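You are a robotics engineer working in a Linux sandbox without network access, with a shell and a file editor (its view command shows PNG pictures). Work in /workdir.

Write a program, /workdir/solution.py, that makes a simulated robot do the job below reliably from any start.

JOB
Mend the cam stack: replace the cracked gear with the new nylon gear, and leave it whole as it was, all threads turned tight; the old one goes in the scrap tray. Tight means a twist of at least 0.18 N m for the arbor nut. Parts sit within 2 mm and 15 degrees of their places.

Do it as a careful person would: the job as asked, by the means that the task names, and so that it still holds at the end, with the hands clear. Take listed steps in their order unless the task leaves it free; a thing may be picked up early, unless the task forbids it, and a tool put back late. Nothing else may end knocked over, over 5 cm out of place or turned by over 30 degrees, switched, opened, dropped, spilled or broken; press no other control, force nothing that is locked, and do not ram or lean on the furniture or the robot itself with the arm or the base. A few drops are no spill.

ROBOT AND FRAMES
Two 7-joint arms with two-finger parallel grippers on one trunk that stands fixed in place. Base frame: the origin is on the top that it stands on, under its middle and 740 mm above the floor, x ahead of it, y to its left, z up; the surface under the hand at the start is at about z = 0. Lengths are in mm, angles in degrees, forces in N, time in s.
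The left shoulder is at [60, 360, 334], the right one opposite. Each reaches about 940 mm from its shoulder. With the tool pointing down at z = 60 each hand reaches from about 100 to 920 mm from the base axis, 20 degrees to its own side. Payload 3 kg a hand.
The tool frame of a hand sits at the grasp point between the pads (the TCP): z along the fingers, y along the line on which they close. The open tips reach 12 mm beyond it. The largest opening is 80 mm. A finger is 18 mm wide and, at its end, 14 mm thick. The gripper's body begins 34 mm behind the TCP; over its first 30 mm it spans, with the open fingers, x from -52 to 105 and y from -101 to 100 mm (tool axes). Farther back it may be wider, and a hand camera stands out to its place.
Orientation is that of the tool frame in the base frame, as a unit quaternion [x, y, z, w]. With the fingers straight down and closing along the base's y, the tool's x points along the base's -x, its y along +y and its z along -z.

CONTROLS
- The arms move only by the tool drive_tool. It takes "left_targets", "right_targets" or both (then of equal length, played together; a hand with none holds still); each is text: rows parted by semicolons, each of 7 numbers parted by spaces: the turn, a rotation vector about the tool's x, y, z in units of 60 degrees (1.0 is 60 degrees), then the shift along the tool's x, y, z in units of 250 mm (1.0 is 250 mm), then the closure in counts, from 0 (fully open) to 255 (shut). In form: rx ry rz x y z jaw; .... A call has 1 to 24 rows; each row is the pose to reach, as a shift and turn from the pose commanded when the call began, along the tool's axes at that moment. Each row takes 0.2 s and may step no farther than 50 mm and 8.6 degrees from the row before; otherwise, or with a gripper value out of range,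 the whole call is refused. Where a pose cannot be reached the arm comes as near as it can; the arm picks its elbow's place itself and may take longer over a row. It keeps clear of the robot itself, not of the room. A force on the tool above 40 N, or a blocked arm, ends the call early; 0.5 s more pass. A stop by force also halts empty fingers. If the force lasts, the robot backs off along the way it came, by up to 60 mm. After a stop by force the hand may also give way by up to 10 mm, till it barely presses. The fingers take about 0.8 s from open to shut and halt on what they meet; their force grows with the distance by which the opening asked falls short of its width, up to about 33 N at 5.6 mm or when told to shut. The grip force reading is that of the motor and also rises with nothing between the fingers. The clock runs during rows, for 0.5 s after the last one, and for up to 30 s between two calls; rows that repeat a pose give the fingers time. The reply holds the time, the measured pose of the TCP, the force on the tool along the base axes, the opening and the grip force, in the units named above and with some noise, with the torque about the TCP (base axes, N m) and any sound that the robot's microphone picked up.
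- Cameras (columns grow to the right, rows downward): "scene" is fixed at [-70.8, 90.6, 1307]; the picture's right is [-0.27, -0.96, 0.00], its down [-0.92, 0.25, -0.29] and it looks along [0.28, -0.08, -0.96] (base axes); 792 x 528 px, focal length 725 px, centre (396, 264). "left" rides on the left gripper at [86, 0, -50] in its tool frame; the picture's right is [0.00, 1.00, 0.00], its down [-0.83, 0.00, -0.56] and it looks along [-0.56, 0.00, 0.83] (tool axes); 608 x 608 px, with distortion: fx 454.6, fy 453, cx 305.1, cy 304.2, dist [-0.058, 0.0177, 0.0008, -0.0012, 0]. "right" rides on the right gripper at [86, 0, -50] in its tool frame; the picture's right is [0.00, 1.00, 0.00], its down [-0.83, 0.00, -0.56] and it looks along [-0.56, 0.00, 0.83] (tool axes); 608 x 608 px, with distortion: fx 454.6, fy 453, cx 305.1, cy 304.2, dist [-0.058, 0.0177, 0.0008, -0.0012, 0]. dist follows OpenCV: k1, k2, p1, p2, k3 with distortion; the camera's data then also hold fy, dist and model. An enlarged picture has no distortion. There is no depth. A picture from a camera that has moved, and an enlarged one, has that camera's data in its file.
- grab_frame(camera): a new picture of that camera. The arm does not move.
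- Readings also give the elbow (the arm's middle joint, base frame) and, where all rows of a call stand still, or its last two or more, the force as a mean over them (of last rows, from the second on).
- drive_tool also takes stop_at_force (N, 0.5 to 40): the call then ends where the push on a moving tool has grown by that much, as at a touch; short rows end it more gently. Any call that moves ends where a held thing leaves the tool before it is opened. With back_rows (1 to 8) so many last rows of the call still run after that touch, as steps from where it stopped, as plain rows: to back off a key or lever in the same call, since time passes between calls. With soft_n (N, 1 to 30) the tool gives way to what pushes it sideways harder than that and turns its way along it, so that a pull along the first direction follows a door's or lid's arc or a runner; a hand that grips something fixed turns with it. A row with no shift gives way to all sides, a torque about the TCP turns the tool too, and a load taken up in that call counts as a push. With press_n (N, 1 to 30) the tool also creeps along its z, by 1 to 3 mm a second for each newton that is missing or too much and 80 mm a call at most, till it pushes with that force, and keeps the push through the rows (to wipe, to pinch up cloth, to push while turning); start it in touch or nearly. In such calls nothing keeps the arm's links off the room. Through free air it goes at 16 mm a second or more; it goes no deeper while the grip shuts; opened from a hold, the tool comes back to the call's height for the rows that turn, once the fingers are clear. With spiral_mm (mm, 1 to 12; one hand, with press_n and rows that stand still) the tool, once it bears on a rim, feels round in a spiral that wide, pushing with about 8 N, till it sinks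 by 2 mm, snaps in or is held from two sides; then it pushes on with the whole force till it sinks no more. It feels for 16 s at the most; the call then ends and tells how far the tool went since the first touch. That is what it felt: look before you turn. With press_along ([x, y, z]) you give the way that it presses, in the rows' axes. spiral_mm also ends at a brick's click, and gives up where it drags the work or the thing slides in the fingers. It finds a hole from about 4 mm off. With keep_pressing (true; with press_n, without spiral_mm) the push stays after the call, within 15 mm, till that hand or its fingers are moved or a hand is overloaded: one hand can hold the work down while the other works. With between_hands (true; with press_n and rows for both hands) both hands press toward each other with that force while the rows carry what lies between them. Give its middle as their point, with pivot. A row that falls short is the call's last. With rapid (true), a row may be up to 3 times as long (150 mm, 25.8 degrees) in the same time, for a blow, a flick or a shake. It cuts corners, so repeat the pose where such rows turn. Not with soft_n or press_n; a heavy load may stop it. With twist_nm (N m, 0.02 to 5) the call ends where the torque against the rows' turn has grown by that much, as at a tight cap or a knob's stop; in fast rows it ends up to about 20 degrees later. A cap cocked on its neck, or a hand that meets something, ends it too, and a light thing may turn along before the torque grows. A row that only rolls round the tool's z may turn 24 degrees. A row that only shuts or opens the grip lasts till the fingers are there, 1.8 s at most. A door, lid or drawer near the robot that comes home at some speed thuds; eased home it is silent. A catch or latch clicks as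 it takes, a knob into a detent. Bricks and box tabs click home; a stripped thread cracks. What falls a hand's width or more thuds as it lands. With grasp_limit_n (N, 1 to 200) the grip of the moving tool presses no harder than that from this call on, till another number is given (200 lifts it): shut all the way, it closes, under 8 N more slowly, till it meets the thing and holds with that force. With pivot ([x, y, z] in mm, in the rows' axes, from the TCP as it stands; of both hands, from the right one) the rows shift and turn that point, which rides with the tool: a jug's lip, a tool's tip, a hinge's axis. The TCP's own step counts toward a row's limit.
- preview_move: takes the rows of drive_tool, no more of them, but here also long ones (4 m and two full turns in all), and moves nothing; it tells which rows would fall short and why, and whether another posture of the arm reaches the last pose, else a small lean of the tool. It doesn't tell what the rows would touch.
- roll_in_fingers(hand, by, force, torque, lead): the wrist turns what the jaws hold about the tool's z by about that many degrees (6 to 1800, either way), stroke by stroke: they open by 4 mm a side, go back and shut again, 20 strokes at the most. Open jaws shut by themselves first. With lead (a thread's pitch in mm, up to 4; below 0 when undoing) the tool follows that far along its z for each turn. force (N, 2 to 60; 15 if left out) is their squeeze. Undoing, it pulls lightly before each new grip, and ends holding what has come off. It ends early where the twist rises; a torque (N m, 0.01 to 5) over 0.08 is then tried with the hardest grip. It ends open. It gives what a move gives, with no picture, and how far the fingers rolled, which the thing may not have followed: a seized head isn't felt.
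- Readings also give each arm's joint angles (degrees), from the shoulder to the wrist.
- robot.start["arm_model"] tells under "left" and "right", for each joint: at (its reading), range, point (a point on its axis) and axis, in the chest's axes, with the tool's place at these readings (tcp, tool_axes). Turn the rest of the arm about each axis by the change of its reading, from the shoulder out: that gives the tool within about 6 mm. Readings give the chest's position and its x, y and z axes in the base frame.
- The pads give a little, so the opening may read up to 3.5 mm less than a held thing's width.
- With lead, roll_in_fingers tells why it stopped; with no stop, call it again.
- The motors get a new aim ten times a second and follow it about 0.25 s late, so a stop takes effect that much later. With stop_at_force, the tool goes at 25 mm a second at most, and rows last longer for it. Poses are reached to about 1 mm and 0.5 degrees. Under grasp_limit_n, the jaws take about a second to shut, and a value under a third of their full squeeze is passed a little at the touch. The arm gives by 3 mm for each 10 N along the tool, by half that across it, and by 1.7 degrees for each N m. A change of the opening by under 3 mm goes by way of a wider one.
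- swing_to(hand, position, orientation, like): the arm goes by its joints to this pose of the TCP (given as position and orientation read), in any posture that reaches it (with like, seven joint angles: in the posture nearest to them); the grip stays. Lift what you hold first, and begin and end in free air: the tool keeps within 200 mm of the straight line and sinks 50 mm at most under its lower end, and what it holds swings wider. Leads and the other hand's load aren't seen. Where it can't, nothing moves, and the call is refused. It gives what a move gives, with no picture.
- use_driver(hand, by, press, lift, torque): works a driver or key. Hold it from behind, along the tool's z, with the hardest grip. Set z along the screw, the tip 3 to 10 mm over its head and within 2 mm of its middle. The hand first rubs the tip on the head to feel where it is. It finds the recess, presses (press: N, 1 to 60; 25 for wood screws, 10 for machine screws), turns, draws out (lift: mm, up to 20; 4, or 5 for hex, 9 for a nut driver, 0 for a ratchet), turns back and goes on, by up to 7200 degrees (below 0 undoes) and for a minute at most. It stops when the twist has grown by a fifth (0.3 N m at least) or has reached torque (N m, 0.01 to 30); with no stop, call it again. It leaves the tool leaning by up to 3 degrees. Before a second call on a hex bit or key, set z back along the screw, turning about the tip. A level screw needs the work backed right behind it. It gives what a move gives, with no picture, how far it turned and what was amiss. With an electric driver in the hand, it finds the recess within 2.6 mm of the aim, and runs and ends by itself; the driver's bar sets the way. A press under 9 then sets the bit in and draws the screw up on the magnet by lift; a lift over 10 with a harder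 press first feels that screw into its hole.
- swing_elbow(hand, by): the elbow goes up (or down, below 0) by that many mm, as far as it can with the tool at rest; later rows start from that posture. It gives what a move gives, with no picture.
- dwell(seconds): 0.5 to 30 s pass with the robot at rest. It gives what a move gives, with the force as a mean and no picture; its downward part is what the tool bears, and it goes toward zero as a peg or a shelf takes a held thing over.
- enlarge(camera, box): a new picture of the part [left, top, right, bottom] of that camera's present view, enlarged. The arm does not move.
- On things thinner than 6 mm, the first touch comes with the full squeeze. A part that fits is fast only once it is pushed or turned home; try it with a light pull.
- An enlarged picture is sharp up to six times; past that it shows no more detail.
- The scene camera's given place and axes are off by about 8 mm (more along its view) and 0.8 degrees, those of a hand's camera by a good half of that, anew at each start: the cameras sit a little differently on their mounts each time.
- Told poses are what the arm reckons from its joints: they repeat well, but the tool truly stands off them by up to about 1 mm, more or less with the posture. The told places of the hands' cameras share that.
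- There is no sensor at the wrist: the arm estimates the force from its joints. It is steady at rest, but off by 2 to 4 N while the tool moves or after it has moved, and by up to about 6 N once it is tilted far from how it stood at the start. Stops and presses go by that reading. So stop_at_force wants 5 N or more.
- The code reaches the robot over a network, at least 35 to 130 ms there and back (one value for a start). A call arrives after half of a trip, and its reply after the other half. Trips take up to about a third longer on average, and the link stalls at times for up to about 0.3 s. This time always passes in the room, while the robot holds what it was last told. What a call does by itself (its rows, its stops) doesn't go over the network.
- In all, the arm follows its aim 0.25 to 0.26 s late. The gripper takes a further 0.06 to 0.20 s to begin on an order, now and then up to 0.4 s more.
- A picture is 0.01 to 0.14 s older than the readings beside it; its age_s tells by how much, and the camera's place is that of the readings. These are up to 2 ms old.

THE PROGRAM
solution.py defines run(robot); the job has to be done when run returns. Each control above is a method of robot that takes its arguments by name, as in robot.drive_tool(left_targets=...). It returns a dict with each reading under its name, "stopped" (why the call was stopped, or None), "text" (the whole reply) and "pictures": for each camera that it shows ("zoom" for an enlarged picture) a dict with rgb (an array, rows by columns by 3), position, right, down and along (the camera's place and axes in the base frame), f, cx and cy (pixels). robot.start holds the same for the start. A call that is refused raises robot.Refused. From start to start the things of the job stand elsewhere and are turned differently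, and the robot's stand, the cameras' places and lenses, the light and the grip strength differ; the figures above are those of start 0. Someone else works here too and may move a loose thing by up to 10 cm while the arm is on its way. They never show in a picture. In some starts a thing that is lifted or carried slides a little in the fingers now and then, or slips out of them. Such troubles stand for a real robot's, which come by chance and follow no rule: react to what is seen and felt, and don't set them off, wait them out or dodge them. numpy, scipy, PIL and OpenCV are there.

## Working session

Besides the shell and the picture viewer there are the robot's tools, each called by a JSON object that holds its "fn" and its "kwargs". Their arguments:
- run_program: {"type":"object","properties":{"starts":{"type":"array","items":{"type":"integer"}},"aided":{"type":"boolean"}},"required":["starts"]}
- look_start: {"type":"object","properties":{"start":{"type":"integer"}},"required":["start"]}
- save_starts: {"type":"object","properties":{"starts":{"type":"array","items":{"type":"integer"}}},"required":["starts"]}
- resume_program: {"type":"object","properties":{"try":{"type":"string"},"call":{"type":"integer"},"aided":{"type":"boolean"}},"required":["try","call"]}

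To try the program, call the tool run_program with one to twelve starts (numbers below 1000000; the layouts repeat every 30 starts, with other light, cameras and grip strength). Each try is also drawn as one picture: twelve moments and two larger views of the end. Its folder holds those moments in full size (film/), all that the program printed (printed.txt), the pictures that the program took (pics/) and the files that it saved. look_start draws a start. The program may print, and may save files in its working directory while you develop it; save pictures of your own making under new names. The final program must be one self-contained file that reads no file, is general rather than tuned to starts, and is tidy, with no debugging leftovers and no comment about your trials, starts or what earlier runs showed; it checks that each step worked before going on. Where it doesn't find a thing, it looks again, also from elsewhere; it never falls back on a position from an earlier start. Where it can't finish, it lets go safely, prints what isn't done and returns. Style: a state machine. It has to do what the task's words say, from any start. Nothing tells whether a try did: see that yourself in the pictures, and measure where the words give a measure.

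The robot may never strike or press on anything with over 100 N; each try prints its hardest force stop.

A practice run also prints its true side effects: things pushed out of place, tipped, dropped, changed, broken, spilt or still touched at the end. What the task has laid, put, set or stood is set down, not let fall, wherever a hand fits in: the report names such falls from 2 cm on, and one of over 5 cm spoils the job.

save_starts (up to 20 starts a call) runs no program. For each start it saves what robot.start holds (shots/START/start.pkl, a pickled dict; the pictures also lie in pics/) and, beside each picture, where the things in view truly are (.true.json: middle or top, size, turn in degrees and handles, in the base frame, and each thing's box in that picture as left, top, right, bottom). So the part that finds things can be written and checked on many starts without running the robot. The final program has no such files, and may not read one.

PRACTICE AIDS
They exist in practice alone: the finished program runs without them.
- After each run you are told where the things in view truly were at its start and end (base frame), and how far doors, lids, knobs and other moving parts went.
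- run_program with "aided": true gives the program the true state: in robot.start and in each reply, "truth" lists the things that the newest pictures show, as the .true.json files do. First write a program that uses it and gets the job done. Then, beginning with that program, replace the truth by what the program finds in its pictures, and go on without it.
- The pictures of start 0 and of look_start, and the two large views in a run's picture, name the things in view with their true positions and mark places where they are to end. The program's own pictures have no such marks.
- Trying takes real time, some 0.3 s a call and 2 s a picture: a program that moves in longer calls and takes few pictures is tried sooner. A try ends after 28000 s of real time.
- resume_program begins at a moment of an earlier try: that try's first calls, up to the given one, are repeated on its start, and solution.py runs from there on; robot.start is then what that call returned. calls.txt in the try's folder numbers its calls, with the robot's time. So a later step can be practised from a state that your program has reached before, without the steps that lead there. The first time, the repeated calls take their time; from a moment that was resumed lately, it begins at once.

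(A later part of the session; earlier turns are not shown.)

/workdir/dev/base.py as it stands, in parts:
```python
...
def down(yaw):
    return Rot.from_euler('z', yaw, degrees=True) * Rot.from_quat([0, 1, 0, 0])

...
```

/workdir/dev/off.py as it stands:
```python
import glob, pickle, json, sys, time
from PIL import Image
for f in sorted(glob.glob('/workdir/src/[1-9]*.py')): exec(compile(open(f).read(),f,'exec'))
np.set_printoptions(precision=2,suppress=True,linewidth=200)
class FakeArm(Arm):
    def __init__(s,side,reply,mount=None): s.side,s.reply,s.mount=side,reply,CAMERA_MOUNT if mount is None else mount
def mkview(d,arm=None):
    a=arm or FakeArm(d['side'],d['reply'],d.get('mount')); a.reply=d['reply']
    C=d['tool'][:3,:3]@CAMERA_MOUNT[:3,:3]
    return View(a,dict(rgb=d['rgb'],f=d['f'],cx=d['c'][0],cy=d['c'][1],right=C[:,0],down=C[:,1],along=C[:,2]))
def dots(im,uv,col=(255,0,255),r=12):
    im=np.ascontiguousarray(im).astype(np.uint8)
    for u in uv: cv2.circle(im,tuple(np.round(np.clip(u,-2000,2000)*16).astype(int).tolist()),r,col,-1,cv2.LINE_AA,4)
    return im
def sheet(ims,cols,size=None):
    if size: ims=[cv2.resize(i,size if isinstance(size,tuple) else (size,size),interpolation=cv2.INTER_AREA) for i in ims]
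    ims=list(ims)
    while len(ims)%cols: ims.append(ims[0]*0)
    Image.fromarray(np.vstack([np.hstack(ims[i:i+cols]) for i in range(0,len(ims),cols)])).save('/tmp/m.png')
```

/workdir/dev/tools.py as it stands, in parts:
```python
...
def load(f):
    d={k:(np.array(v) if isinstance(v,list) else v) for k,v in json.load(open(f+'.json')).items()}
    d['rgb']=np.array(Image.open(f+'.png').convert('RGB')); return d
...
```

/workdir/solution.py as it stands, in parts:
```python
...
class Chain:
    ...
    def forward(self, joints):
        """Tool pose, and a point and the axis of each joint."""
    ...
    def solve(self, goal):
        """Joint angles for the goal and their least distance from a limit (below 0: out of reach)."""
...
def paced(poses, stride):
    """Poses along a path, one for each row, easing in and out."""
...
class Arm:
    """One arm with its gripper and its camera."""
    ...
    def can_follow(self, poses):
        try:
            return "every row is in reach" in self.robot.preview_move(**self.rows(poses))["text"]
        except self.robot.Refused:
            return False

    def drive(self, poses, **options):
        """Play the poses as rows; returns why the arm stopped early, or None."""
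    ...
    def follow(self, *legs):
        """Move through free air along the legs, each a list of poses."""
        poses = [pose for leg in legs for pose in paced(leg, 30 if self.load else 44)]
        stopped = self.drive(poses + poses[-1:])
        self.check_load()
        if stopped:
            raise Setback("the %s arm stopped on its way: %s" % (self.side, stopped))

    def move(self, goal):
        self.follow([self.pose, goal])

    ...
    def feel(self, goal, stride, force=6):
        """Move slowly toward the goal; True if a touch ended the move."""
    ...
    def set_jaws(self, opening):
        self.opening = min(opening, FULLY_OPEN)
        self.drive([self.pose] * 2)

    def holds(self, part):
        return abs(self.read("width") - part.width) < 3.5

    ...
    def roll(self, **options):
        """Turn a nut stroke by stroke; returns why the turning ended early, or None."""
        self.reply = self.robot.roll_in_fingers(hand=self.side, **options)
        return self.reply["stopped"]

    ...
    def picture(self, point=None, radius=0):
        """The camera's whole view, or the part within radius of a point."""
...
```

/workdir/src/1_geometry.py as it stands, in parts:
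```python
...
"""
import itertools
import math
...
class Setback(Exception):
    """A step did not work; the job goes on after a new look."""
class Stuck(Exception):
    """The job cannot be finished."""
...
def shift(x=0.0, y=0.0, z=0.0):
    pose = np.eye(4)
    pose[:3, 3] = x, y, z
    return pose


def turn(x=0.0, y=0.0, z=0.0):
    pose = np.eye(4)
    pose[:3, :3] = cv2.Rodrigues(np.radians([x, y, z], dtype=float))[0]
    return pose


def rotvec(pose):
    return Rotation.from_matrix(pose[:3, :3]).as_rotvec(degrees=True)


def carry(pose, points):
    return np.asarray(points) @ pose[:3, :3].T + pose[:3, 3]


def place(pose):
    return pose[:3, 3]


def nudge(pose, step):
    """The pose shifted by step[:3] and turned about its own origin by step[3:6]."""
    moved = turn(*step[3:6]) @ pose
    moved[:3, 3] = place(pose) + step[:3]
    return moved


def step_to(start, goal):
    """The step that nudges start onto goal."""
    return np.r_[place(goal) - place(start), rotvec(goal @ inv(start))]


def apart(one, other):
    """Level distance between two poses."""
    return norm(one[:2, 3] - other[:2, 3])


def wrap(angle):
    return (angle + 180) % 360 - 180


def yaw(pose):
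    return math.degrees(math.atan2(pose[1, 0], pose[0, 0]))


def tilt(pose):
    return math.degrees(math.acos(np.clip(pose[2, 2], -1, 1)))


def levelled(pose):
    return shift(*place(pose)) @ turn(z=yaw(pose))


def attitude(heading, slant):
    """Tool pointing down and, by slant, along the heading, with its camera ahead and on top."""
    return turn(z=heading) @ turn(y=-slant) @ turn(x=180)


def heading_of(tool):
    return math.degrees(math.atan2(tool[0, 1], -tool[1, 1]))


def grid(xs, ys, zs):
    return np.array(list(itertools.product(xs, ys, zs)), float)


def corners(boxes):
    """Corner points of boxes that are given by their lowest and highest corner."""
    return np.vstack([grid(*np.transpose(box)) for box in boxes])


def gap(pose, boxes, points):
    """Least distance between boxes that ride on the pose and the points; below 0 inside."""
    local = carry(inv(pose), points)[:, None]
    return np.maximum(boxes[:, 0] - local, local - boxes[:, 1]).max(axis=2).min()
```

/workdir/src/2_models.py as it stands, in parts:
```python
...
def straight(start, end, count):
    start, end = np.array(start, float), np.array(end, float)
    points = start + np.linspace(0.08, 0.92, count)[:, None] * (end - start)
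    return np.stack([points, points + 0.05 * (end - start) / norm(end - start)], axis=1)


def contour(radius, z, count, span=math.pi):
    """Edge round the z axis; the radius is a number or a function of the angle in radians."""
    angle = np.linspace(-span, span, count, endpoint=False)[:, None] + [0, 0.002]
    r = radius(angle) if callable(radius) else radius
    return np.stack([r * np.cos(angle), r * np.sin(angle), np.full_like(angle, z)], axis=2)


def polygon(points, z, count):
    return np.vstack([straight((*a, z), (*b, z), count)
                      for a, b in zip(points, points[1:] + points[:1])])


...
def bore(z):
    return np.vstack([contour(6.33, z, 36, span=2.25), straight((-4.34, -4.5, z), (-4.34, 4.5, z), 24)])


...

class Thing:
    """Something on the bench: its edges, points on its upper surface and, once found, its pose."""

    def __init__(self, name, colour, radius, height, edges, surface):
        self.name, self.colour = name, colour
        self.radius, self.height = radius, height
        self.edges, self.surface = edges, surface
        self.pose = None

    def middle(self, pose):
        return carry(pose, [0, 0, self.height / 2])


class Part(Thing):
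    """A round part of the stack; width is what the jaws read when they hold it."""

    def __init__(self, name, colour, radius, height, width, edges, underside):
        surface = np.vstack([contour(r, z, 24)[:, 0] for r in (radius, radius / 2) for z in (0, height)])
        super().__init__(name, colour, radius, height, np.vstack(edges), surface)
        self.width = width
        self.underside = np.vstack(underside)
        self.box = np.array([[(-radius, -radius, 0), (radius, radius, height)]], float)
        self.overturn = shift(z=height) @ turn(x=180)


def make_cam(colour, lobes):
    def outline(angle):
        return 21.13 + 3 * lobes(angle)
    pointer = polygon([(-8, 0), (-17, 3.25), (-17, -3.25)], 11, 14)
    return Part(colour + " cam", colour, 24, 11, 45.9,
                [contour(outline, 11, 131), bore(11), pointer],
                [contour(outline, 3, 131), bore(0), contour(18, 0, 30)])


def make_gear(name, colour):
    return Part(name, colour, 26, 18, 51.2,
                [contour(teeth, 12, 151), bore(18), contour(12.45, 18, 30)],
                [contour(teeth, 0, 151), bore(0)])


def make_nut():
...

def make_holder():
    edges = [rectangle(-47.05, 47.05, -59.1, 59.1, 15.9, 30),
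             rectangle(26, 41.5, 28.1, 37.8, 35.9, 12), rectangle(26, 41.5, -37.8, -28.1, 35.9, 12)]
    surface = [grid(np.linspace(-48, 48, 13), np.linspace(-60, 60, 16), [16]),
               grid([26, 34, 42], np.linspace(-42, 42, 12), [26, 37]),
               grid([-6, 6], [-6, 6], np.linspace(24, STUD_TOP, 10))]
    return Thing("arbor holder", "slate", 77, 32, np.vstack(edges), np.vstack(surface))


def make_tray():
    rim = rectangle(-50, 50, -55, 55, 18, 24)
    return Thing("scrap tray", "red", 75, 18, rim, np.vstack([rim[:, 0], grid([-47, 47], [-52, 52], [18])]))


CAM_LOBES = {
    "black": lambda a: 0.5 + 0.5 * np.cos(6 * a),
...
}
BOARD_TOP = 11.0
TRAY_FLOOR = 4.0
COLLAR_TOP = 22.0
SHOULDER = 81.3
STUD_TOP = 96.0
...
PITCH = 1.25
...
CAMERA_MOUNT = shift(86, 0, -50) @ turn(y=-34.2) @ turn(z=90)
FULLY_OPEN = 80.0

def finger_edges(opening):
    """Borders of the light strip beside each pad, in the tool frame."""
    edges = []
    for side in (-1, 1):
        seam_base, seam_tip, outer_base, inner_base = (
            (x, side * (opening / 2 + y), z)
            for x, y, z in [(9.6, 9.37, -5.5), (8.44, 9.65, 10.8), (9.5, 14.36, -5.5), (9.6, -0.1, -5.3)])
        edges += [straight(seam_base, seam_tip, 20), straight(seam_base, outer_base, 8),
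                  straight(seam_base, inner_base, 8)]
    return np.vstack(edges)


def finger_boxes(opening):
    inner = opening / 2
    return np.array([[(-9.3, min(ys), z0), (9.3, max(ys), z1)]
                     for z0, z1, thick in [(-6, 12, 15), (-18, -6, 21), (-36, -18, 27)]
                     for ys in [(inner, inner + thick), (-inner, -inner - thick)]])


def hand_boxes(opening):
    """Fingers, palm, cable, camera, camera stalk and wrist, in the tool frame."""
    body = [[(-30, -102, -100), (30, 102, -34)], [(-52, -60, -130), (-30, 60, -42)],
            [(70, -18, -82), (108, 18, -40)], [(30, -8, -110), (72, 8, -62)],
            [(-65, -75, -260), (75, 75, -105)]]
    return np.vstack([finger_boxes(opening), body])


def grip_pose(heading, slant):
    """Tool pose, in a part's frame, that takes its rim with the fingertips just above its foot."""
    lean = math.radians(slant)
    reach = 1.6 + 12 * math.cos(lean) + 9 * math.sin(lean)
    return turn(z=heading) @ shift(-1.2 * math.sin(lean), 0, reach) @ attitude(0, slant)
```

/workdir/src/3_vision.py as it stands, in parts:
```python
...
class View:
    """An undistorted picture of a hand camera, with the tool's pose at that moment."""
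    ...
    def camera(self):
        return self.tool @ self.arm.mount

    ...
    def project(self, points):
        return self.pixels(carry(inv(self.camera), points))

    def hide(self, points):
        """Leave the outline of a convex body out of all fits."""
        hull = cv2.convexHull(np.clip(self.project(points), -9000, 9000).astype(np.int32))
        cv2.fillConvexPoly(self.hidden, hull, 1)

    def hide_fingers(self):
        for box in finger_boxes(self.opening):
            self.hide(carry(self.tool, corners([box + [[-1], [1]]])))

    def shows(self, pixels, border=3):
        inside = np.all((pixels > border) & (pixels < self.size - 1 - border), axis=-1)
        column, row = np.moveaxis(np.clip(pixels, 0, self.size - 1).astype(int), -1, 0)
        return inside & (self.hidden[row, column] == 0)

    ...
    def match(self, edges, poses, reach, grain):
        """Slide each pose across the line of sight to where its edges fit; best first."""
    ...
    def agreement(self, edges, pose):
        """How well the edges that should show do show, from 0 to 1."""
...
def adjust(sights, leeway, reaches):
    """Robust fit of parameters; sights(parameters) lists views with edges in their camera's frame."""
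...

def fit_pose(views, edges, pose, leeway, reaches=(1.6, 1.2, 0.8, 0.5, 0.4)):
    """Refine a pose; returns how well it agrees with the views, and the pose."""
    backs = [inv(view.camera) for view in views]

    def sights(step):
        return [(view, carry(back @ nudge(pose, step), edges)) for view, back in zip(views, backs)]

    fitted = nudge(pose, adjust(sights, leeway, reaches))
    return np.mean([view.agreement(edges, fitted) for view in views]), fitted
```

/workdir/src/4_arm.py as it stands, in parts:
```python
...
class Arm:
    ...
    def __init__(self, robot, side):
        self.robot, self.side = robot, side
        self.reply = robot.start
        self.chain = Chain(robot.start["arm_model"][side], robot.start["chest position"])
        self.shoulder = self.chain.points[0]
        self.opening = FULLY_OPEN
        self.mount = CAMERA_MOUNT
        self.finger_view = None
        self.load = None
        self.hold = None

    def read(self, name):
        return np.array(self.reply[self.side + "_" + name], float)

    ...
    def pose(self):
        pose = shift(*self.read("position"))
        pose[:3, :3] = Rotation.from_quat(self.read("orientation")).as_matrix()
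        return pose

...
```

```bash
cd /workdir; python3 - <<'E'
s=open('src/2_models.py').read()
a=s.index('def finger_edges'); b=s.index('def finger_boxes')
s=s[:a]+'''def pad_edges(opening):
    """Outline of the two dark finger pads as the hand camera sees it, in the tool frame."""
    pad = np.vstack([straight(start, end, count) for start, end, count in [
        ((8.8, 9.37, -5.9), (8.7, 9.65, 8.3), 20), ((7.65, 9.65, 10.4), (7.4, 0, 10.5), 16),
        ((8.8, 8.04, -5.9), (-8.3, 8.04, -5.9), 12), ((-8.3, 8.04, -5.9), (-8.7, 0, -5.6), 12),
        ((-8.7, 0, -5.6), (-8.8, 0, 0.9), 8)]]) + [0, opening / 2, 0]
    return np.vstack([pad, pad * [1, -1, 1]])


'''+s[b:]
open('src/2_models.py','w').write(s)
s=open('src/3_vision.py').read()
s+='''def calibrate_on_pads(view):
    """Correct the camera's mount by where the finger pads show in a whole view."""
    arm, edges = view.arm, pad_edges(view.opening)
    guesses = [shift(*view.camera[:3, 2] * depth) @ view.tool for depth in np.arange(-16, 16, 0.7)]
    rough = view.match(edges, guesses, 16, 0.5)[0]
    score, seen_at = fit_pose([view], edges, rough, (5, 5, 5, 0.2, 0.2, 0.2), (1, 0.7, 0.5, 0.4))
    if score < 0.55:
        raise Setback("the %s camera does not show the finger pads" % arm.side)
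    arm.mount = inv(seen_at) @ view.camera
    arm.pad_view = view


def calibrate_on_thing(arm, views, edges, pose):
    """Refine the mount and a level thing's pose together from views of it; returns the pose."""
    mount, pads = arm.mount, pad_edges(arm.pad_view.opening)

    def sights(values):
        back = inv(nudge(mount, values[:6]))
        strays = values[12:].reshape(-1, 3)
        return [(arm.pad_view, carry(back, pads))] + [
            (view, carry(back @ inv(view.tool) @ shift(*stray) @ nudge(pose, values[6:12]), edges))
            for view, stray in zip(views, strays)]

    leeway = [2, 2, 2, 0.4, 0.4, 0.4, 9, 9, 0.1, 0.02, 0.02, 3] + [0.15] * (3 * len(views))
    values = adjust(sights, leeway, (3, 2, 1.2, 0.8, 0.6, 0.5))
    arm.mount = nudge(mount, values[:6])
    return nudge(pose, values[6:12])


CELL = 2.0
PLAN = np.stack(np.meshgrid(np.arange(0, 680, CELL), np.arange(-600, 620, CELL), indexing="ij"), axis=2)
# Colours as log ratios against the board's: red over green, blue over green, and brightness.
COLOURS = {"red": (0.85, 0.0, None), "blue": (-0.14, 0.47, None), "green": (-0.31, -0.27, None),
           "yellow": (0.37, -0.69, None), "white": (0.18, 0.12, 0.75), "black": (0.15, 0.15, -0.5),
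           "slate": (0.09, 0.26, -0.2), "steel": (0.18, 0.12, None)}


def disc(inner, outer):
    """Averaging kernel for the plan, over a ring of these radii."""
    span = np.arange(-math.ceil(outer / CELL), math.ceil(outer / CELL) + 1) * CELL
    radius = np.hypot(*np.meshgrid(span, span))
    ring = (radius >= inner) & (radius <= outer)
    return ring.astype(np.float32) / ring.sum()


class Plan:
    """A whole view laid onto the level of the board, with colours relative to the board's."""

    def __init__(self, view):
        self.view = view
        colours, self.seen = self.lay(BOARD_TOP)
        smooth = cv2.GaussianBlur(colours, (0, 0), 1.2)
        green = 1.5 * smooth[..., 1] - smooth[..., 0] - 0.5 * smooth[..., 2]
        patches = self.seen & (green > np.percentile(green[self.seen], 93) - 0.11)
        patches = cv2.morphologyEx(patches.astype(np.uint8), cv2.MORPH_OPEN, np.ones((7, 7), np.uint8))
        count, labels, stats, _ = cv2.connectedComponentsWithStats(patches)
        self.board = np.isin(labels, [k for k in range(1, count) if stats[k, cv2.CC_STAT_AREA] > 1500])
        self.reference = np.median(colours[self.board if self.board.any() else self.seen], axis=0)

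    def lay(self, level):
        pixels = self.view.project(np.dstack([PLAN, np.full(PLAN.shape[:2], level)])).astype(np.float32)
        logs = np.log(cv2.GaussianBlur(self.view.rgb, (0, 0), 0.9) + 4)
        colours = cv2.remap(logs, pixels[..., 0], pixels[..., 1], cv2.INTER_LINEAR, borderMode=cv2.BORDER_REPLICATE)
        return colours, self.view.shows(pixels)

    def likeness(self, colour, level):
        colours, seen = self.lay(level)
        colours -= self.reference
        *hue, light = COLOURS[colour]
        chroma = colours[..., [0, 2]] - colours[..., [1]]
        along, across = chroma @ hue / norm(hue), abs(chroma @ [hue[1], -hue[0]]) / norm(hue)
        like = np.clip((along - 0.8 * across) / norm(hue) * 1.5, 0, 1)
        if norm(hue) < 0.3:
            like *= np.clip((0.6 - along) / 0.2, 0, 1)
        if light:
            like *= np.clip(colours.mean(axis=2) / light, 0, 1.2) ** 2
        return (like * seen).astype(np.float32), seen

    def candidates(self, thing, allowed):
        """Likely places of a thing as (merit, x, y), best first."""
        like, seen = self.likeness(thing.colour, BOARD_TOP + 11)
        size = min(thing.radius, 54)

        def mean_over(inner, outer):
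            kernel = disc(inner, outer)
            return cv2.filter2D(like, -1, kernel) / np.maximum(cv2.filter2D(np.float32(seen), -1, kernel), 0.4)

        merit = mean_over(0.3 * size, 0.8 * size) - mean_over(1.2 * size, 1.2 * size + 9)
        merit *= allowed & (cv2.filter2D(np.float32(seen), -1, disc(0, size)) > 0.92)
        peaks = (merit >= cv2.dilate(merit, np.ones((int(size),) * 2, np.uint8))) & (merit > 0.08)
        return sorted(np.c_[merit[peaks], PLAN[peaks]].tolist(), reverse=True)


'''
open('src/3_vision.py','w').write(s)
s=open('src/4_arm.py').read().replace('finger_view','pad_view'); open('src/4_arm.py','w').write(s)
E
cat > /tmp/t.py <<'E'
exec(open('/workdir/dev/off.py').read())
ims=[]; things=[make_holder(),make_tray(),make_gear('nylon gear','white')]
for s in (0,2,5,7,8,9,13,14):
    D=pickle.load(open(f'runs/011_start{s}/data.pkl','rb'))
    T={t['name']:t for d in D for t in d['reply'].get('truth',[])}
    print('start',s,end=' '); board=0
    for d in D:
        v=mkview(d); calibrate_on_pads(v); print(step_to(CAMERA_MOUNT,v.arm.mount)[:3],round(v.agreement(pad_edges(v.opening),v.tool),2),end=' ')
        d['mount']=v.arm.mount
    P=[]
    for d in D:
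        v=mkview(d); v.hide_fingers(); P.append(Plan(v)); board=board+P[-1].board*1
    print(np.round(np.hstack(cv2.minAreaRect(PLAN[board>0].astype(np.float32)))))
    far=PLAN[board>0][:,0].max()
    ims.append(np.dstack([board*80,P[1].likeness('slate',22)[0]*170,P[1].likeness('white',22)[0]*170]).astype(np.uint8)[::-1,::-1])
    for th in things:
        tr=[t['centre'] for n,t in T.items() if th.name in n]
        print('  ',th.name,tr,' | '.join(' '.join('%.2f@%d,%d'%tuple(c) for c in p.candidates(th,PLAN[...,0]<far+15)[:2]) for p in P))
sheet(ims,3)
E
python3 /tmp/t.py
```

```text
start 0 [ 3.13 -0.02  2.43] 0.96 [ 3.12 -0.02  2.44] 0.99 [ 3.1  -0.01  2.47] 0.95 [295.  21. 630. 294.  90.]
   arbor holder [[270.0, 20.0, 59.0]] 0.43@274,4 0.22@24,18 | 0.40@280,24 0.30@24,0 | 0.40@284,28 0.27@26,-2
   scrap tray [[345.0, -155.0, 20.0]] 0.78@344,-152 0.13@256,60 | 0.62@340,-154 0.10@260,26 | 0.35@286,-138 0.12@262,-2
   nylon gear [[370.0, 26.0, 20.0]] 0.46@368,32 0.11@340,-142 | 0.38@370,26 0.14@278,-302 | 0.62@368,22 0.42@236,-48
start 2 [-0.44 -3.86  4.69] 0.99 [-0.46 -3.86  4.7 ] 0.99 [-0.44 -3.89  4.73] 0.96 [345. -31. 296. 634.   0.]
   arbor holder [[320.0, -30.0, 59.0]] 0.45@326,-32 0.23@26,10 | 0.51@312,-10 0.39@22,-6 | 0.42@336,-22 0.33@28,2
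   scrap tray [[395.0, -205.0, 20.0]] 0.82@394,-206 0.12@310,-12 | 0.77@390,-192 | 0.13@322,-68
   nylon gear [[202.0, -228.0, 20.0]] 0.37@198,-230 0.12@456,-368 | 0.68@296,-52 0.22@200,-216 | 0.76@306,-116 0.30@66,280
start 5 [-3.65  1.81  1.15] 0.92 [-3.72  1.86  1.24] 0.98 [-3.71  1.84  1.22] 0.97 [295. 121. 293. 635.   0.]
   arbor holder [[270.0, 120.0, 59.0]] 0.51@274,66 0.25@20,12 | 0.35@280,96 0.35@22,-2 | 0.45@284,140 0.38@24,-12
   scrap tray [[267.0, -70.0, 20.0]] 0.79@270,-70 | 0.79@270,-68 0.10@262,136 | 0.71@268,-66 0.10@264,112
   nylon gear [[129.0, -76.0, 16.0]] 0.37@132,-76 0.13@256,-70 | 0.37@132,-74 0.21@232,144 | 0.73@238,84 0.33@292,-210
start 7 [-0.94 -0.31 -1.3 ] 0.99 [-0.98 -0.3  -1.28] 0.99 [-0.95 -0.29 -1.29] 0.97 [343.  68. 632. 294.  90.]
   arbor holder [[320.0, 70.0, 59.0]] 0.47@310,32 0.24@26,16 | 0.41@308,70 0.34@24,0 | 0.42@328,86 0.30@28,-8
   scrap tray [[356.0, -105.0, 20.0]] 0.80@354,-104 0.14@310,112 | 0.69@352,-106 | 0.37@298,-110 0.11@318,54
   nylon gear [[196.0, -30.0, 20.0]] 0.46@190,-24 0.12@344,-98 | 0.46@294,78 0.46@190,-32 | 0.67@302,16 0.47@196,-34
start 8 [-0.88  1.04 -3.58] 0.96 [-0.98  1.1  -3.5 ] 0.98 [-0.92  1.09 -3.49] 0.98 [297. 121. 294. 636.   0.]
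   arbor holder [[270.0, 120.0, 59.0]] 0.46@280,60 0.38@20,12 | 0.42@20,0 0.39@280,96 | 0.44@22,-12 0.43@286,140
   scrap tray [[277.0, -74.0, 20.0]] 0.80@280,-74 | 0.79@280,-72 0.10@264,136 | 0.72@278,-68 0.09@266,114
   nylon gear [[149.0, -39.0, 20.0]] 0.43@150,-38 0.13@270,-74 | 0.46@148,-38 0.18@234,144 | 0.38@238,84 0.33@148,-40
start 9 [-4.12 -5.58  7.94] 0.99 [-4.15 -5.58  7.94] 0.99 [-4.17 -5.6   7.96] 0.94 [294. -30. 632. 296.  90.]
   arbor holder [[270.0, -30.0, 59.0]] 0.45@274,-50 0.26@22,14 | 0.47@284,-12 0.33@24,-2 | 0.36@286,-22 0.27@28,2
   scrap tray [[299.0, -208.0, 20.0]] 0.82@298,-208 0.13@252,2 | 0.68@298,-206 0.09@262,-42 | 0.79@300,-184 0.14@262,-60
   nylon gear [[146.0, -244.0, 20.0]] 0.48@148,-244 0.15@182,-374 | 0.43@148,-244 0.20@232,-52 | 0.48@238,-112 0.35@70,286
start 13 [ 3.64  1.98 -3.61] 0.99 [ 3.62  1.99 -3.6 ] 0.98 [ 3.64  1.94 -3.57] 0.96 [345.  71. 634. 294.  90.]
   arbor holder [[320.0, 70.0, 59.0]] 0.51@322,56 0.35@24,14 | 0.41@314,20 0.39@22,0 | 0.44@334,88 0.38@22,-10
   scrap tray [[342.0, -121.0, 20.0]] 0.81@342,-120 0.15@314,112 | 0.66@342,-120 0.08@320,74 | 0.37@282,-118 0.12@318,58
   nylon gear [[220.0, -69.0, 20.0]] 0.55@218,-66 0.12@176,-396 | 0.56@218,-70 0.38@296,80 | 0.60@218,-70 0.37@302,18
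start 14 [2.86 0.48 0.32] 0.98 [2.82 0.51 0.35] 0.98 [2.8 0.5 0.4] 0.97 [345.  69. 634. 294.  90.]
   arbor holder [[320.0, 70.0, 59.0]] 0.49@316,52 0.28@26,12 | 0.40@24,-6 0.37@310,70 | 0.43@334,88 0.35@24,-2
   scrap tray [[395.0, -105.0, 20.0]] 0.80@394,-106 0.15@310,110 | 0.67@392,-106 | 0.15@456,-46 0.11@320,56
   nylon gear [[190.0, -44.0, 19.0]] 0.37@188,-44 0.10@204,28 | 0.39@188,-46 0.32@296,76 | 0.42@302,16 0.38@190,-48
```

View /tmp/m.png

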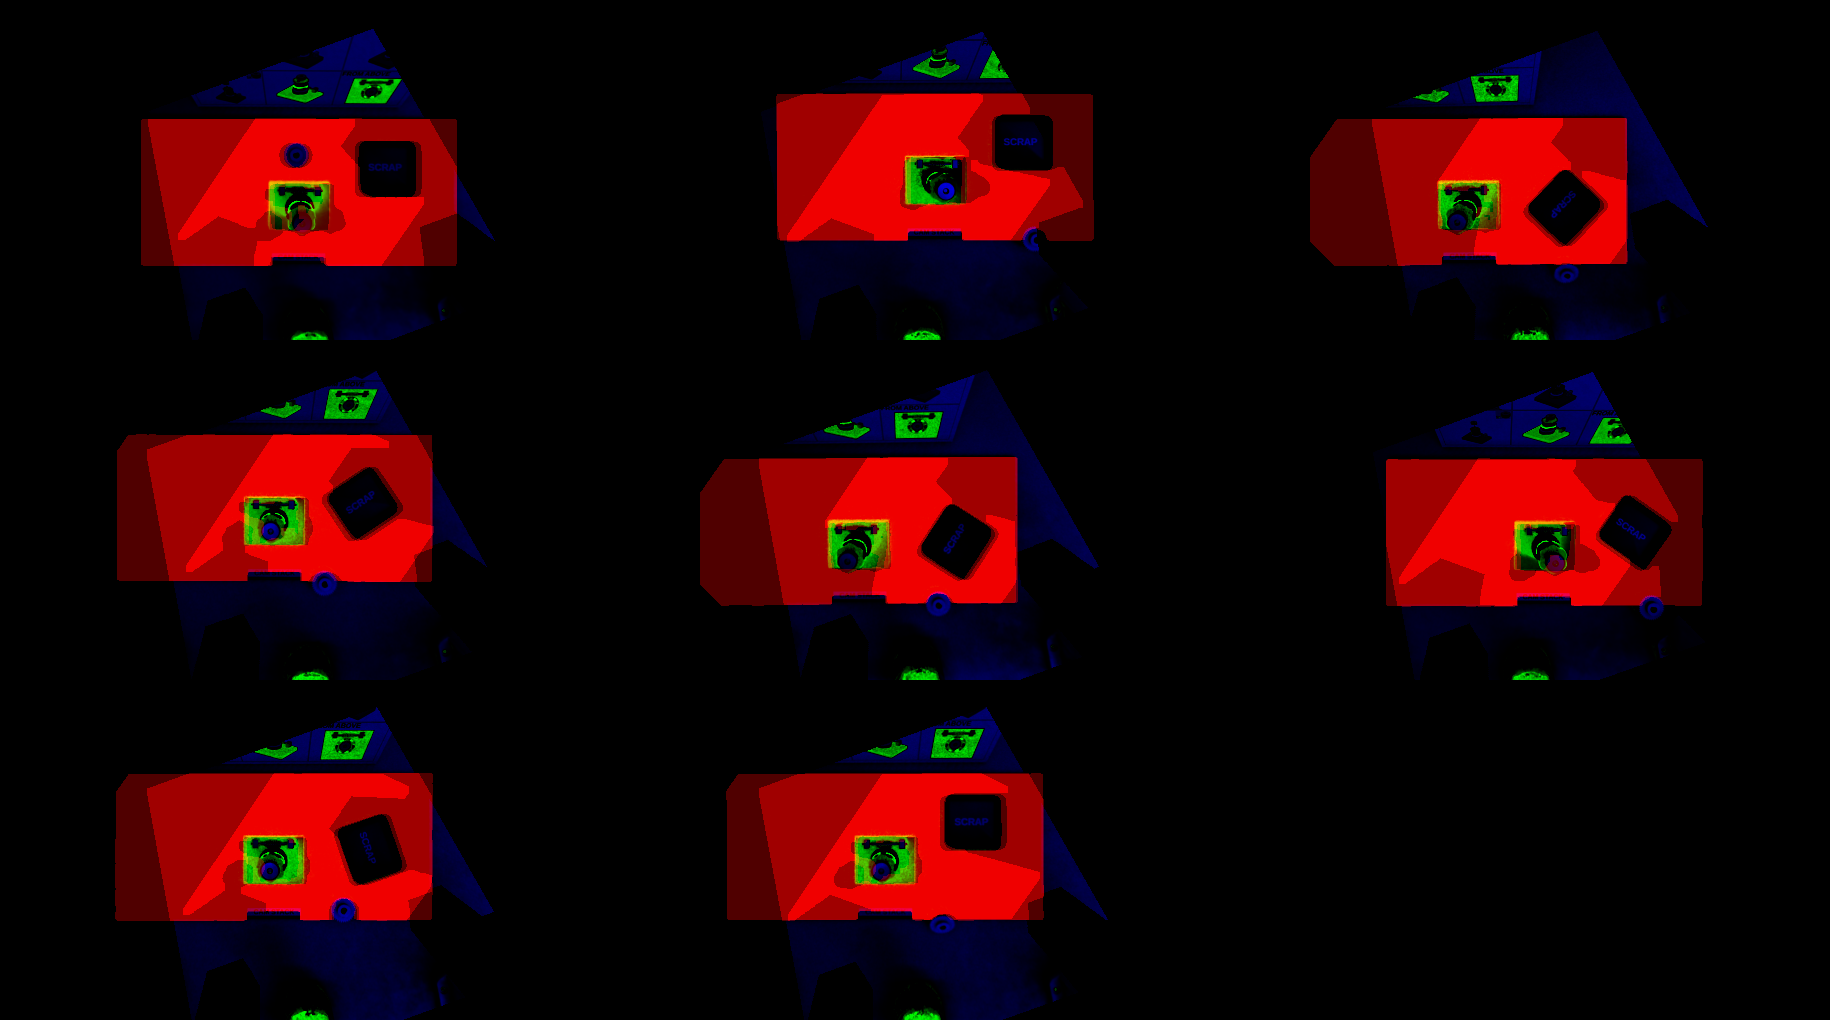

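```bash
cd /workdir; python3 - <<'E'
s=open('src/2_models.py').read()
a=s.index('class Thing:'); b=s.index('def make_holder')
s=s[:a]+'''class Thing:
    """Something on the bench: its edges, points on its surface and, once found, its pose."""

    def __init__(self, name, colour, radius, height, edges, surface):
        self.name, self.colour = name, colour
        self.radius, self.height = radius, height
        self.edges, self.surface = edges, surface
        self.pose = None

    def middle(self, pose):
        return carry(pose, [0, 0, self.height / 2])


class Part(Thing):
    """A round part of the stack.

    width is what the jaws read when they hold it. Its rim repeats every period degrees;
    each face is given as the edges of that rim and the edges that do not repeat.
    """

    def __init__(self, name, colour, radius, height, width, period, top, underside):
        surface = np.vstack([contour(r, z, 24)[:, 0] for r in (radius, radius / 2) for z in (0, height)])
        super().__init__(name, colour, radius, height, np.vstack(top), surface)
        self.width, self.period = width, period
        self.top, self.underside = top, underside
        self.box = np.array([[(-radius, -radius, 0), (radius, radius, height)]], float)
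        self.overturn = shift(z=height) @ turn(x=180)

    def lying(self, pose):
        """The frame under the middle of whichever face is down."""
        return pose if tilt(pose) < 90 else pose @ self.overturn


def make_cam(colour, count, lobes):
    def outline(angle):
        return 21.13 + 3 * lobes(count * angle)
    pointer = polygon([(-8, 0), (-17, 3.25), (-17, -3.25)], 11, 14)
    return Part(colour + " cam", colour, 24, 11, 45.9, 360 / count,
                (contour(outline, 11, 131), np.vstack([bore(11), pointer])),
                (np.vstack([contour(outline, 3, 131), contour(18, 0, 30)]), bore(0)))


def make_gear(name, colour):
    return Part(name, colour, 26, 18, 51.2, 10,
                (np.vstack([contour(teeth, 12, 151), contour(12.45, 18, 30)]), bore(18)),
                (contour(teeth, 0, 151), bore(0)))


def make_nut():
    faces = [(contour(13.2, z, 80), contour(4.73, z, 40)) for z in (15, 0)]
    return Part("arbor nut", "steel", 14, 15, 27.4, 0, *faces)


'''+s[b:]
a=s.index('CAM_LOBES = {'); b=s.index('BOARD_TOP =')
s=s[:a]+'''CAMS = [
    ("red", 9, lambda a: 0.5 - 0.5 * np.tanh(2.5 * np.cos(a)) / math.tanh(2.5)),
    ("blue", 3, lambda a: abs(np.sin(a / 2))),
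    ("green", 4, lambda a: np.maximum(0, np.cos(a)) ** 3),
    ("black", 6, lambda a: 0.5 + 0.5 * np.cos(a)),
]
'''+s[b:]
open('src/2_models.py','w').write(s)

s=open('src/3_vision.py').read()
a=s.index('def fit_pose'); b=s.index('def calibrate_on_pads')
s=s[:a]+'''LEVEL = (9, 9, 0.3, 0.02, 0.02, 9)
FREE = (9, 9, 9, 15, 15, 15)
SURE = 0.62


def fit_pose(view, edges, pose, leeway, reaches=(1.6, 1.2, 0.8, 0.5, 0.4)):
    """Refine a pose; returns how well it agrees with the view, and the pose."""
    back = inv(view.camera)
    fitted = nudge(pose, adjust(lambda step: [(view, carry(back @ nudge(pose, step), edges))], leeway, reaches))
    return view.agreement(edges, fitted), fitted


def best_of(fits):
    return max(fits, key=lambda fit: fit[0])


def fit_level(view, thing, guess, reach, spin):
    """Fit a thing that stands level within reach and spin of the guess."""
    guesses = [guess @ turn(z=angle) for angle in np.arange(-spin, spin + 1, 2.0)]
    rough = view.match(thing.edges, guesses, reach, 1.6 if reach > 20 else 1.0)[0]
    return fit_pose(view, thing.edges, shift(z=place(guess)[2] - place(rough)[2]) @ rough, LEVEL,
                    (5, 3, 2, 1.2, 0.8, 0.5))


def fit_face(view, part, face, guesses, reach, leeway=FREE):
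    """Fit one face of a part that lies as one of the guesses does, but spun by any angle."""
    edges, key = np.vstack(face), face[1]
    spins = np.arange(0, part.period or 1, 2.5)
    rough = view.match(edges, [guess @ turn(z=spin) for guess in guesses for spin in spins], reach, 0.6)[0]
    pose = fit_pose(view, edges, rough, leeway)[1]
    if part.period:
        pose = view.match(key, [pose @ turn(z=spin) for spin in np.arange(0, 360, part.period)], 1, 0.3)[0]
        keyed = fit_pose(view, key, pose, (1, 1, 0.1, 0.1, 0.1, 60), (1, 0.7, 0.5))[1]
        pose = pose @ turn(z=part.period * round(yaw(inv(pose) @ keyed) / part.period))
    return fit_pose(view, edges, pose, leeway)


def leanings(view, part, guess, reach):
    """A few distinct ways in which a plain ring of the part's size may lie near the guess."""
    rim, key = part.top
    ring = np.vstack([contour(np.median(norm(rim[:, 0, :2], axis=1)), rim[0, 0, 2], 60),
                      contour(norm(key[0, 0, :2]) - 0.4, key[0, 0, 2], 20)])
    centred = guess @ shift(z=part.height / 2)
    sight = place(centred) - place(view.camera)
    guesses = [shift(*sight * depth) @ centred @ turn(x, y) @ shift(z=-part.height / 2)
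               for x, y, depth in grid(range(-48, 49, 6), range(-48, 49, 6), (-0.1, -0.05, 0, 0.05))
               if math.hypot(x, y) < 50]
    picked = []
    for pose in view.match(ring, guesses, reach, 1.3)[:120]:
        if all(tilt(inv(other) @ pose) > 11 for other in picked):
            picked.append(pose)
    return picked[:5]


def fit_part(view, part, guess, reach, either_face=True):
    """Fit a part near the guess however it leans; returns the agreement and the pose."""
    faces = [(part.top, np.eye(4), 0), (part.underside, part.overturn, 0.06)]
    if not (either_face and part.period):
        faces = [faces[tilt(guess) > 90]]

    def fits(lying, within):
        for face, flip, doubt in faces:
            score, pose = fit_face(view, part, face, [lying @ flip], within)
            yield score - doubt * (len(faces) > 1), pose

    guess = part.lying(guess)
    plain = best_of(fits(guess, reach))
    if plain[0] > SURE + 0.15:
        return plain
    return best_of([plain] + [fit for lying in leanings(view, part, guess, reach) for fit in fits(lying, 3)])


'''+s[b:]
s=s.replace("fit_pose([view], edges, rough","fit_pose(view, edges, rough")
open('src/3_vision.py','w').write(s)
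s=open('src/1_geometry.py').read().replace("import itertools","import enum\nimport itertools"); open('src/1_geometry.py','w').write(s)
E
cat > src/5_bench.py <<'E'
# ----------------------------------------------------------------------------- the bench

class Bench:
    """What is known of the things, and which room they leave the hands."""

    def __init__(self, arms):
        self.arms = arms
        self.holder, self.tray, self.nut = make_holder(), make_tray(), make_nut()
        self.old_gear, self.new_gear = make_gear("cracked gear", "yellow"), make_gear("nylon gear", "white")
        self.cams = [make_cam(*cam) for cam in CAMS]
        self.things = [self.holder, self.tray, self.new_gear, self.old_gear, *self.cams, self.nut]
        self.stack = [self.old_gear, *self.cams, self.nut]
        self.board = None
        self.bumps = []
        mast = [grid(range(-30, 91, 15), (-45, -22, 0, 22, 45), (40, 70, 100))]
        mast += [contour(28, z, 10)[:, 0] + [60 - z / 3, 0, 0] for z in range(130, 600, 40)]
        columns = [contour(72, z, 20)[:, 0] + arm.shoulder * [1, 1, 0] for arm in arms for z in range(10, 420, 40)]
        self.robot_body = np.vstack(mast + columns)

    def missing(self):
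        away = self.stack + [arm.load for arm in self.arms]
        return [thing for thing in self.things if thing.pose is None and thing not in away]

    def seat(self, level):
        """Pose of the part that has so many parts of the stack below it."""
        return self.holder.pose @ shift(z=COLLAR_TOP + sum(part.height for part in self.stack[:level]))

    def is_scrapped(self):
        if self.old_gear.pose is None or self.tray.pose is None:
            return False
        inside = inv(self.tray.pose) @ self.old_gear.lying(self.old_gear.pose)
        return np.all(abs(place(inside) - [0, 0, TRAY_FLOOR]) < [22, 27, 5]) and tilt(inside) < 10

    def on_board(self, points, margin=0):
        pose, half = self.board
        return np.all(abs(carry(inv(pose), points)[..., :2]) < half - margin, axis=-1)

    def set_board(self, plans):
        area = np.any([plan.board for plan in plans], axis=0)
        count, labels, stats, _ = cv2.connectedComponentsWithStats(area.astype(np.uint8))
        if count < 2:
            raise Setback("the board is not in view")
        largest = labels == 1 + stats[1:, cv2.CC_STAT_AREA].argmax()
        centre, _, angle = cv2.minAreaRect(PLAN[largest].astype(np.float32))
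        pose = shift(*centre, BOARD_TOP) @ turn(z=(angle + 45) % 90 - 45)
        self.board = pose, abs((PLAN[largest] - centre) @ pose[:2, :2]).max(axis=0) + 3

    def obstacles(self, but=()):
        """Points on all that a hand must not touch; the leaflet leans back behind the board."""
        points = [self.robot_body, *self.bumps]
        if self.board:
            pose, half = self.board
            leaflet = grid([half[0] + 15], np.arange(-half[1], half[1], 20), range(0, 270, 22))
            points.append(carry(pose, leaflet + leaflet[:, 2:] * [0.42, 0, 0]))
        points += [carry(thing.pose, thing.surface) for thing in self.things
                   if thing.pose is not None and thing not in but]
        if self.holder.pose is not None and self.holder not in but:
            points += [carry(self.seat(level), part.surface) for level, part in enumerate(self.stack)]
        return np.vstack(points)

    def headroom(self, points):
        ground = BOARD_TOP * self.on_board(points) if self.board else BOARD_TOP
        return (points[:, 2] - ground).min()

    def hide_stack(self, view, levels):
        """Hide the arbor and the lowest parts on it."""
        view.hide(carry(self.holder.pose, np.vstack([contour(13.5, z, 12)[:, 0] for z in (16, COLLAR_TOP)])))
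        self.hide_arbor(view, COLLAR_TOP)
        for level, part in enumerate(self.stack[:levels]):
            view.hide(carry(self.seat(level), part.surface))

    def hide_arbor(self, view, above):
        if above < STUD_TOP:
            radius = 6.3 if above < SHOULDER else 4
            view.hide(carry(self.holder.pose, np.vstack([contour(radius, z, 12)[:, 0] for z in (above, STUD_TOP)])))


def sweep(start, goal, swing, floor):
    """Tool poses from start to goal, with the heading turning by swing, no lower than floor."""
    leans = [rotvec(inv(attitude(heading_of(pose), 0)) @ pose) for pose in (start, goal)]
    haste = 3 if abs(swing) > 75 else 1
    poses = []
    for share in np.linspace(0, 1, 31):
        lean = leans[0] * max(0, 1 - haste * share) + leans[1] * max(0, 1 - haste * (1 - share))
        x, y, z = place(start) + share * (place(goal) - place(start))
        poses.append(shift(x, y, max(z, floor)) @ attitude(heading_of(start) + share * swing, 0) @ turn(*lean))
    return poses


class Pilot:
    """Takes the arms from place to place, one at a time, clear of everything known."""

    def __init__(self, bench):
        self.bench = bench
        self.at_rest = []

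    @staticmethod
    def room(arm, tool, opening, points):
        room = gap(tool, hand_boxes(opening), points)
        return min(room, gap(tool @ arm.hold, arm.load.box, points)) if arm.load else room

    def ease(self, arm, tool, opening, points):
        """1 or more for a pose with room and joint travel to spare, 0 or less for an unfit one."""
        spare = (self.room(arm, tool, opening, points) - 1) / 8
        if spare <= 0 or self.bench.headroom(carry(tool, corners(hand_boxes(opening)))) < -0.5:
            return 0
        joints, margin = arm.chain.solve(tool)
        wrist = arm.chain.forward(joints)[1][5]
        columns = min(norm((wrist - other.shoulder)[:2]) for other in self.bench.arms)
        return min(spare, (margin - 4) / 12, (columns - 165) / 40)

    def route(self, arm, goal):
        """Legs of the lowest clear way to the goal."""
        start, points = arm.pose, self.bench.obstacles()
        change = (arm.chain.solve(goal)[0] - arm.read("joint angles")) * arm.chain.axes[:, 2]
        expected = change[[0, 2, 4, 6]].sum()
        swing = expected + wrap(heading_of(goal) - heading_of(start) - expected)
        hand = corners(hand_boxes(arm.opening))

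        def room(tool):
            return min(self.room(arm, tool, arm.opening, points), self.bench.headroom(carry(tool, hand)))

        wanted = min(18, room(start) - 1, room(goal) - 1)
        for floor in np.arange(min(start[2, 3], goal[2, 3]), 560, 15):
            path = sweep(start, goal, swing, floor)
            if all(room(tool) >= wanted for tool in path):
                return [[start, path[0]], path, [path[-1], goal]]
        return None

    def travel(self, arm, goal, onward=()):
        """Go to the goal if it and the onward poses are in reach; False if not."""
        legs = self.route(arm, goal)
        if not legs or not arm.can_follow([*legs[1][::2], goal, *onward]):
            return False
        arm.follow(*legs)
        return True

    def rest(self, arm):
        """Take the arm up in front of its own shoulder."""
        home = shift(*arm.shoulder * [1, 1.1, 1] + [320, 0, 180])
        if not self.travel(arm, home @ attitude(math.copysign(110, arm.shoulder[1]), 0)):
            self.untangle(arm, home)
        self.at_rest.append(arm)

    @staticmethod
    def untangle(arm, spot):
        """Rise as far as the arm will, then swing it by its joints into its upright posture."""
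        arm.drive(paced([arm.pose, shift(z=max(0, 380 - arm.pose[2, 3])) @ arm.pose], 30))
        if arm.pose[2, 3] < 230:
            raise Setback("the %s arm cannot rise" % arm.side)
        arm.swing(spot @ attitude(math.copysign(110, arm.shoulder[1]), 0))

    def call(self, arm):
        """Give this arm the bench to itself."""
        self.at_rest = [other for other in self.at_rest if other is not arm]
        for other in self.bench.arms:
            if other is not arm and other not in self.at_rest:
                self.rest(other)

    def go(self, arms, choices, opening=None, but=()):
        """Take an arm to the first pose of one of the choices, whose other poses it can reach too.

        Earlier arms and choices are preferred, and easy choices before tight ones.
        Returns the arm and the choice, or None.
        """
        points = self.bench.obstacles(but)
        for least, most in ((1, math.inf), (0, 1)):
            for arm in arms:
                width = opening or arm.opening
                fitting = (poses for poses in choices
                           if least < min(self.ease(arm, tool, width, points) for tool in poses) <= most)
                for poses in itertools.islice(fitting, 8):
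                    self.call(arm)
                    if not arm.load:
                        arm.opening = width
                    if self.travel(arm, poses[0], poses[1:]):
                        return arm, poses
        return None


E
cat > src/6_job.py <<'E'
# ------------------------------------------------------------------------------- the job

SLANT = 40.0
HOVER = 55.0
GAPE = 16.0
MOST_SETBACKS = 25
MOST_STEPS = 220
# Survey poses for the right arm (x, y, z, heading, slant); the left arm's are mirrored.
STATIONS = [(370, -170, 340, -20, 14), (340, 20, 340, 20, 20), (340, 200, 340, 55, 20)]
FURTHER_STATIONS = [(250, 230, 330, 30, 30), (240, 0, 330, 0, 34), (380, -60, 330, -70, 10),
                    (380, -330, 360, -40, 20)]


class State(enum.Enum):
    """Each value names the method of Job that does the step and returns the next state."""
    START = "start"
    CHOOSE = "choose"
    SEARCH = "search"
    UNSCREW = "unscrew"
    LIFT_OFF = "lift_off"
    PARK = "park"
    SCRAP = "scrap"
    FETCH = "fetch"
    MOUNT = "mount"
    SCREW_DOWN = "screw_down"
    TIGHTEN = "tighten"
    INSPECT = "inspect"
    RECOVER = "recover"
    GIVE_UP = "give_up"
    END = None


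def headings_round(first, step=15):
    return sorted(np.arange(first - 180, first + 180, step), key=lambda heading: abs(heading - first))


class Job:
    """The state machine's steps."""

    def __init__(self, robot):
        self.robot = robot
        self.arms = [Arm(robot, "right"), Arm(robot, "left")]
        self.arm = self.arms[0]
        self.bench = Bench(self.arms)
        self.pilot = Pilot(self.bench)
        self.cam_order = list(self.bench.cams)
        self.top_rise = 0.0
        self.tight = False

    @property
    def wanted(self):
        return [self.bench.new_gear, *self.cam_order, self.bench.nut]

    # -- moving and looking

    def go(self, choices, opening=None, but=()):
        """Go to one of the choices with the loaded arm, or with either if none is loaded."""
        arrived = self.pilot.go([self.arm] if self.arm.load else self.arms, choices, opening, but)
        if not arrived:
            return None
        self.arm, poses = arrived
        if not self.arm.pad_view:
            calibrate_on_pads(self.arm.picture())
        return poses

    def look(self, point=None, radius=0):
        """A picture with the fingers and their load left out."""
        view = self.arm.picture(point, radius)
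        view.hide_fingers()
        if self.arm.load:
            view.hide(carry(view.tool @ self.arm.hold, self.arm.load.surface * [1.05, 1.05, 1]))
        return view

    def sight_level(self, thing):
        """Measure the holder or the tray again; returns the view."""
        view = self.look(thing.middle(thing.pose), thing.radius + 4)
        unhidden = view.hidden.copy()
        if thing is self.bench.holder:
            self.bench.hide_stack(view, len(self.bench.stack))
        score, pose = fit_level(view, thing, thing.pose, 15, 10)
        view.hidden, view.fields = unhidden, {}
        thing.pose = levelled(pose) if score > SURE else None
        if thing.pose is None:
            raise Setback("the %s is not where it was" % thing.name)
        return view

    def sight_part(self, part):
        """Measure a loose part again."""
        view = self.look(part.middle(part.pose), part.radius + 14)
        score, pose = fit_part(view, part, part.pose, 12)
        if score < SURE:
            part.pose = None
            raise Setback("the %s is not where it was" % part.name)
        part.pose = self.settled(part, pose)

    @staticmethod
    def settled(part, pose):
        """The pose, made exactly level if it is nearly so."""
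        lying = part.lying(pose) @ shift(z=part.height)
        return levelled(lying) @ inv(lying) @ pose if tilt(lying) < 5 else pose

    def sight_load(self):
        """Measure how the part sits between the fingers."""
        arm, part = self.arm, self.arm.load
        view = arm.picture(part.middle(arm.pose @ arm.hold), part.radius + 7)
        score, pose = fit_part(view, part, view.tool @ arm.hold, 10, either_face=False)
        if score < SURE - 0.1:
            return False
        arm.hold = inv(view.tool) @ pose
        return True

    def over_stack(self):
        """Look at the holder from above, with the hand as it takes parts off the arbor."""
        above = self.bench.holder.pose @ shift(z=STUD_TOP + 34)
        if not self.go([[above @ grip_pose(heading, SLANT)] for heading in (0, 30, -30, 60, -60)], FULLY_OPEN):
            raise Stuck("no hand gets over the arbor")
        return self.sight_level(self.bench.holder)

    def on_arbor(self, view, part, level):
        """Fit a part on the arbor, at or above its seat; returns the agreement and how high above."""
        seat = self.bench.seat(level)
        height = place(inv(self.bench.holder.pose) @ seat)[2]
        self.bench.hide_arbor(view, height + part.height)
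        guesses = [seat @ shift(z=rise) for rise in np.arange(0, STUD_TOP - height + 2, 4.0)]
        score, pose = fit_face(view, part, part.top, guesses, 2, (2, 2, 9, 0.5, 0.5, 15))
        rise = place(inv(seat) @ pose)[2]
        return score * (apart(seat, pose) < 4 and rise > -4), rise

    def sight_top(self):
        """Check which part is uppermost on the arbor and how far it stands above its seat."""
        stack, view = self.bench.stack, self.over_stack()
        level = len(stack) - 1
        unsorted = stack[0] is self.bench.old_gear and stack[-1] in self.bench.cams
        score, self.top_rise, part = best_of(
            (*self.on_arbor(view, part, level), part) for part in (stack[1:] if unsorted else stack[-1:]))
        if score < SURE - 0.1:
            self.top_rise = 0.0
            raise Setback("the %s is not on the arbor" % stack.pop().name)
        if unsorted:
            stack.remove(part)
            stack.append(part)
            self.cam_order[:level] = stack[1:]

    def spot(self, plan, thing):
        """Try to find a thing in a survey view, checking each likely place in an enlargement."""
        bench = self.bench
        allowed = PLAN[..., 0] < place(bench.board[0])[0] + bench.board[1][0] + 25
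        for other in bench.things:
            if isinstance(other, Part) and other.pose is not None:
                allowed &= norm(PLAN - place(other.pose)[:2], axis=2) > 0.6 * other.radius
        for _, x, y in plan.candidates(thing, allowed)[:3]:
            guess = shift(x, y, BOARD_TOP)
            if isinstance(thing, Part):
                score, pose = fit_part(self.look(thing.middle(guess), thing.radius + 18), thing, guess, 14)
                pose = self.settled(thing, pose)
            else:
                rough = fit_level(plan.view, thing, guess, 70, 180)[1]
                score, pose = fit_level(self.look(thing.middle(rough), thing.radius + 8), thing, rough, 8, 4)
                pose = levelled(pose)
            if score > SURE - 0.1:
                thing.pose = pose
                return

    def survey(self, arm, station):
        """Take a whole view from a survey pose; None if the arm cannot get there."""
        x, y, z, heading, slant = station
        side = -np.sign(arm.shoulder[1])
        if not self.pilot.go([arm], [[shift(x, side * y, z) @ attitude(side * heading, slant)]], FULLY_OPEN):
            return None
        self.arm = arm
        if not arm.pad_view:
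            calibrate_on_pads(arm.picture())
        view = self.look()
        if self.bench.holder.pose is not None:
            self.bench.hide_stack(view, len(self.bench.stack))
        return Plan(view)

    # -- handling

    def close_on(self, part, pose, grip):
        """Go down to the grip pose along the part's axis and take the part."""
        arm, axis = self.arm, part.lying(pose)[:3, 2]
        arm.move(shift(*axis * (part.height + 4)) @ grip)
        if arm.feel(shift(*axis * 3) @ grip, 3.5, force=8) or arm.feel(grip, 1.5, force=8):
            if norm(place(arm.pose) - place(grip)) > 2.5:
                raise Setback("the fingers met something beside the %s" % part.name)
        arm.set_jaws(0)
        if not arm.holds(part):
            raise Setback("the fingers did not get hold of the %s" % part.name)
        arm.load, arm.hold, part.pose = part, inv(arm.pose) @ pose, None

    def lower(self, goal, stride):
        """Lower the load toward a pose of its own; returns by how much it stays above it."""
        arm = self.arm
        for _ in range(2):
            arm.feel(goal @ inv(arm.hold), stride, force=7)
            short = place(inv(goal) @ arm.pose @ arm.hold)[2] * np.sign(goal[2, 2])
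            if short < 3 or arm.read("force")[2] > 7:
                break
        return short

    def let_go(self):
        part, self.arm.load = self.arm.load, None
        self.arm.set_jaws(part.width + 8)
        return part

    def set_down(self, tool):
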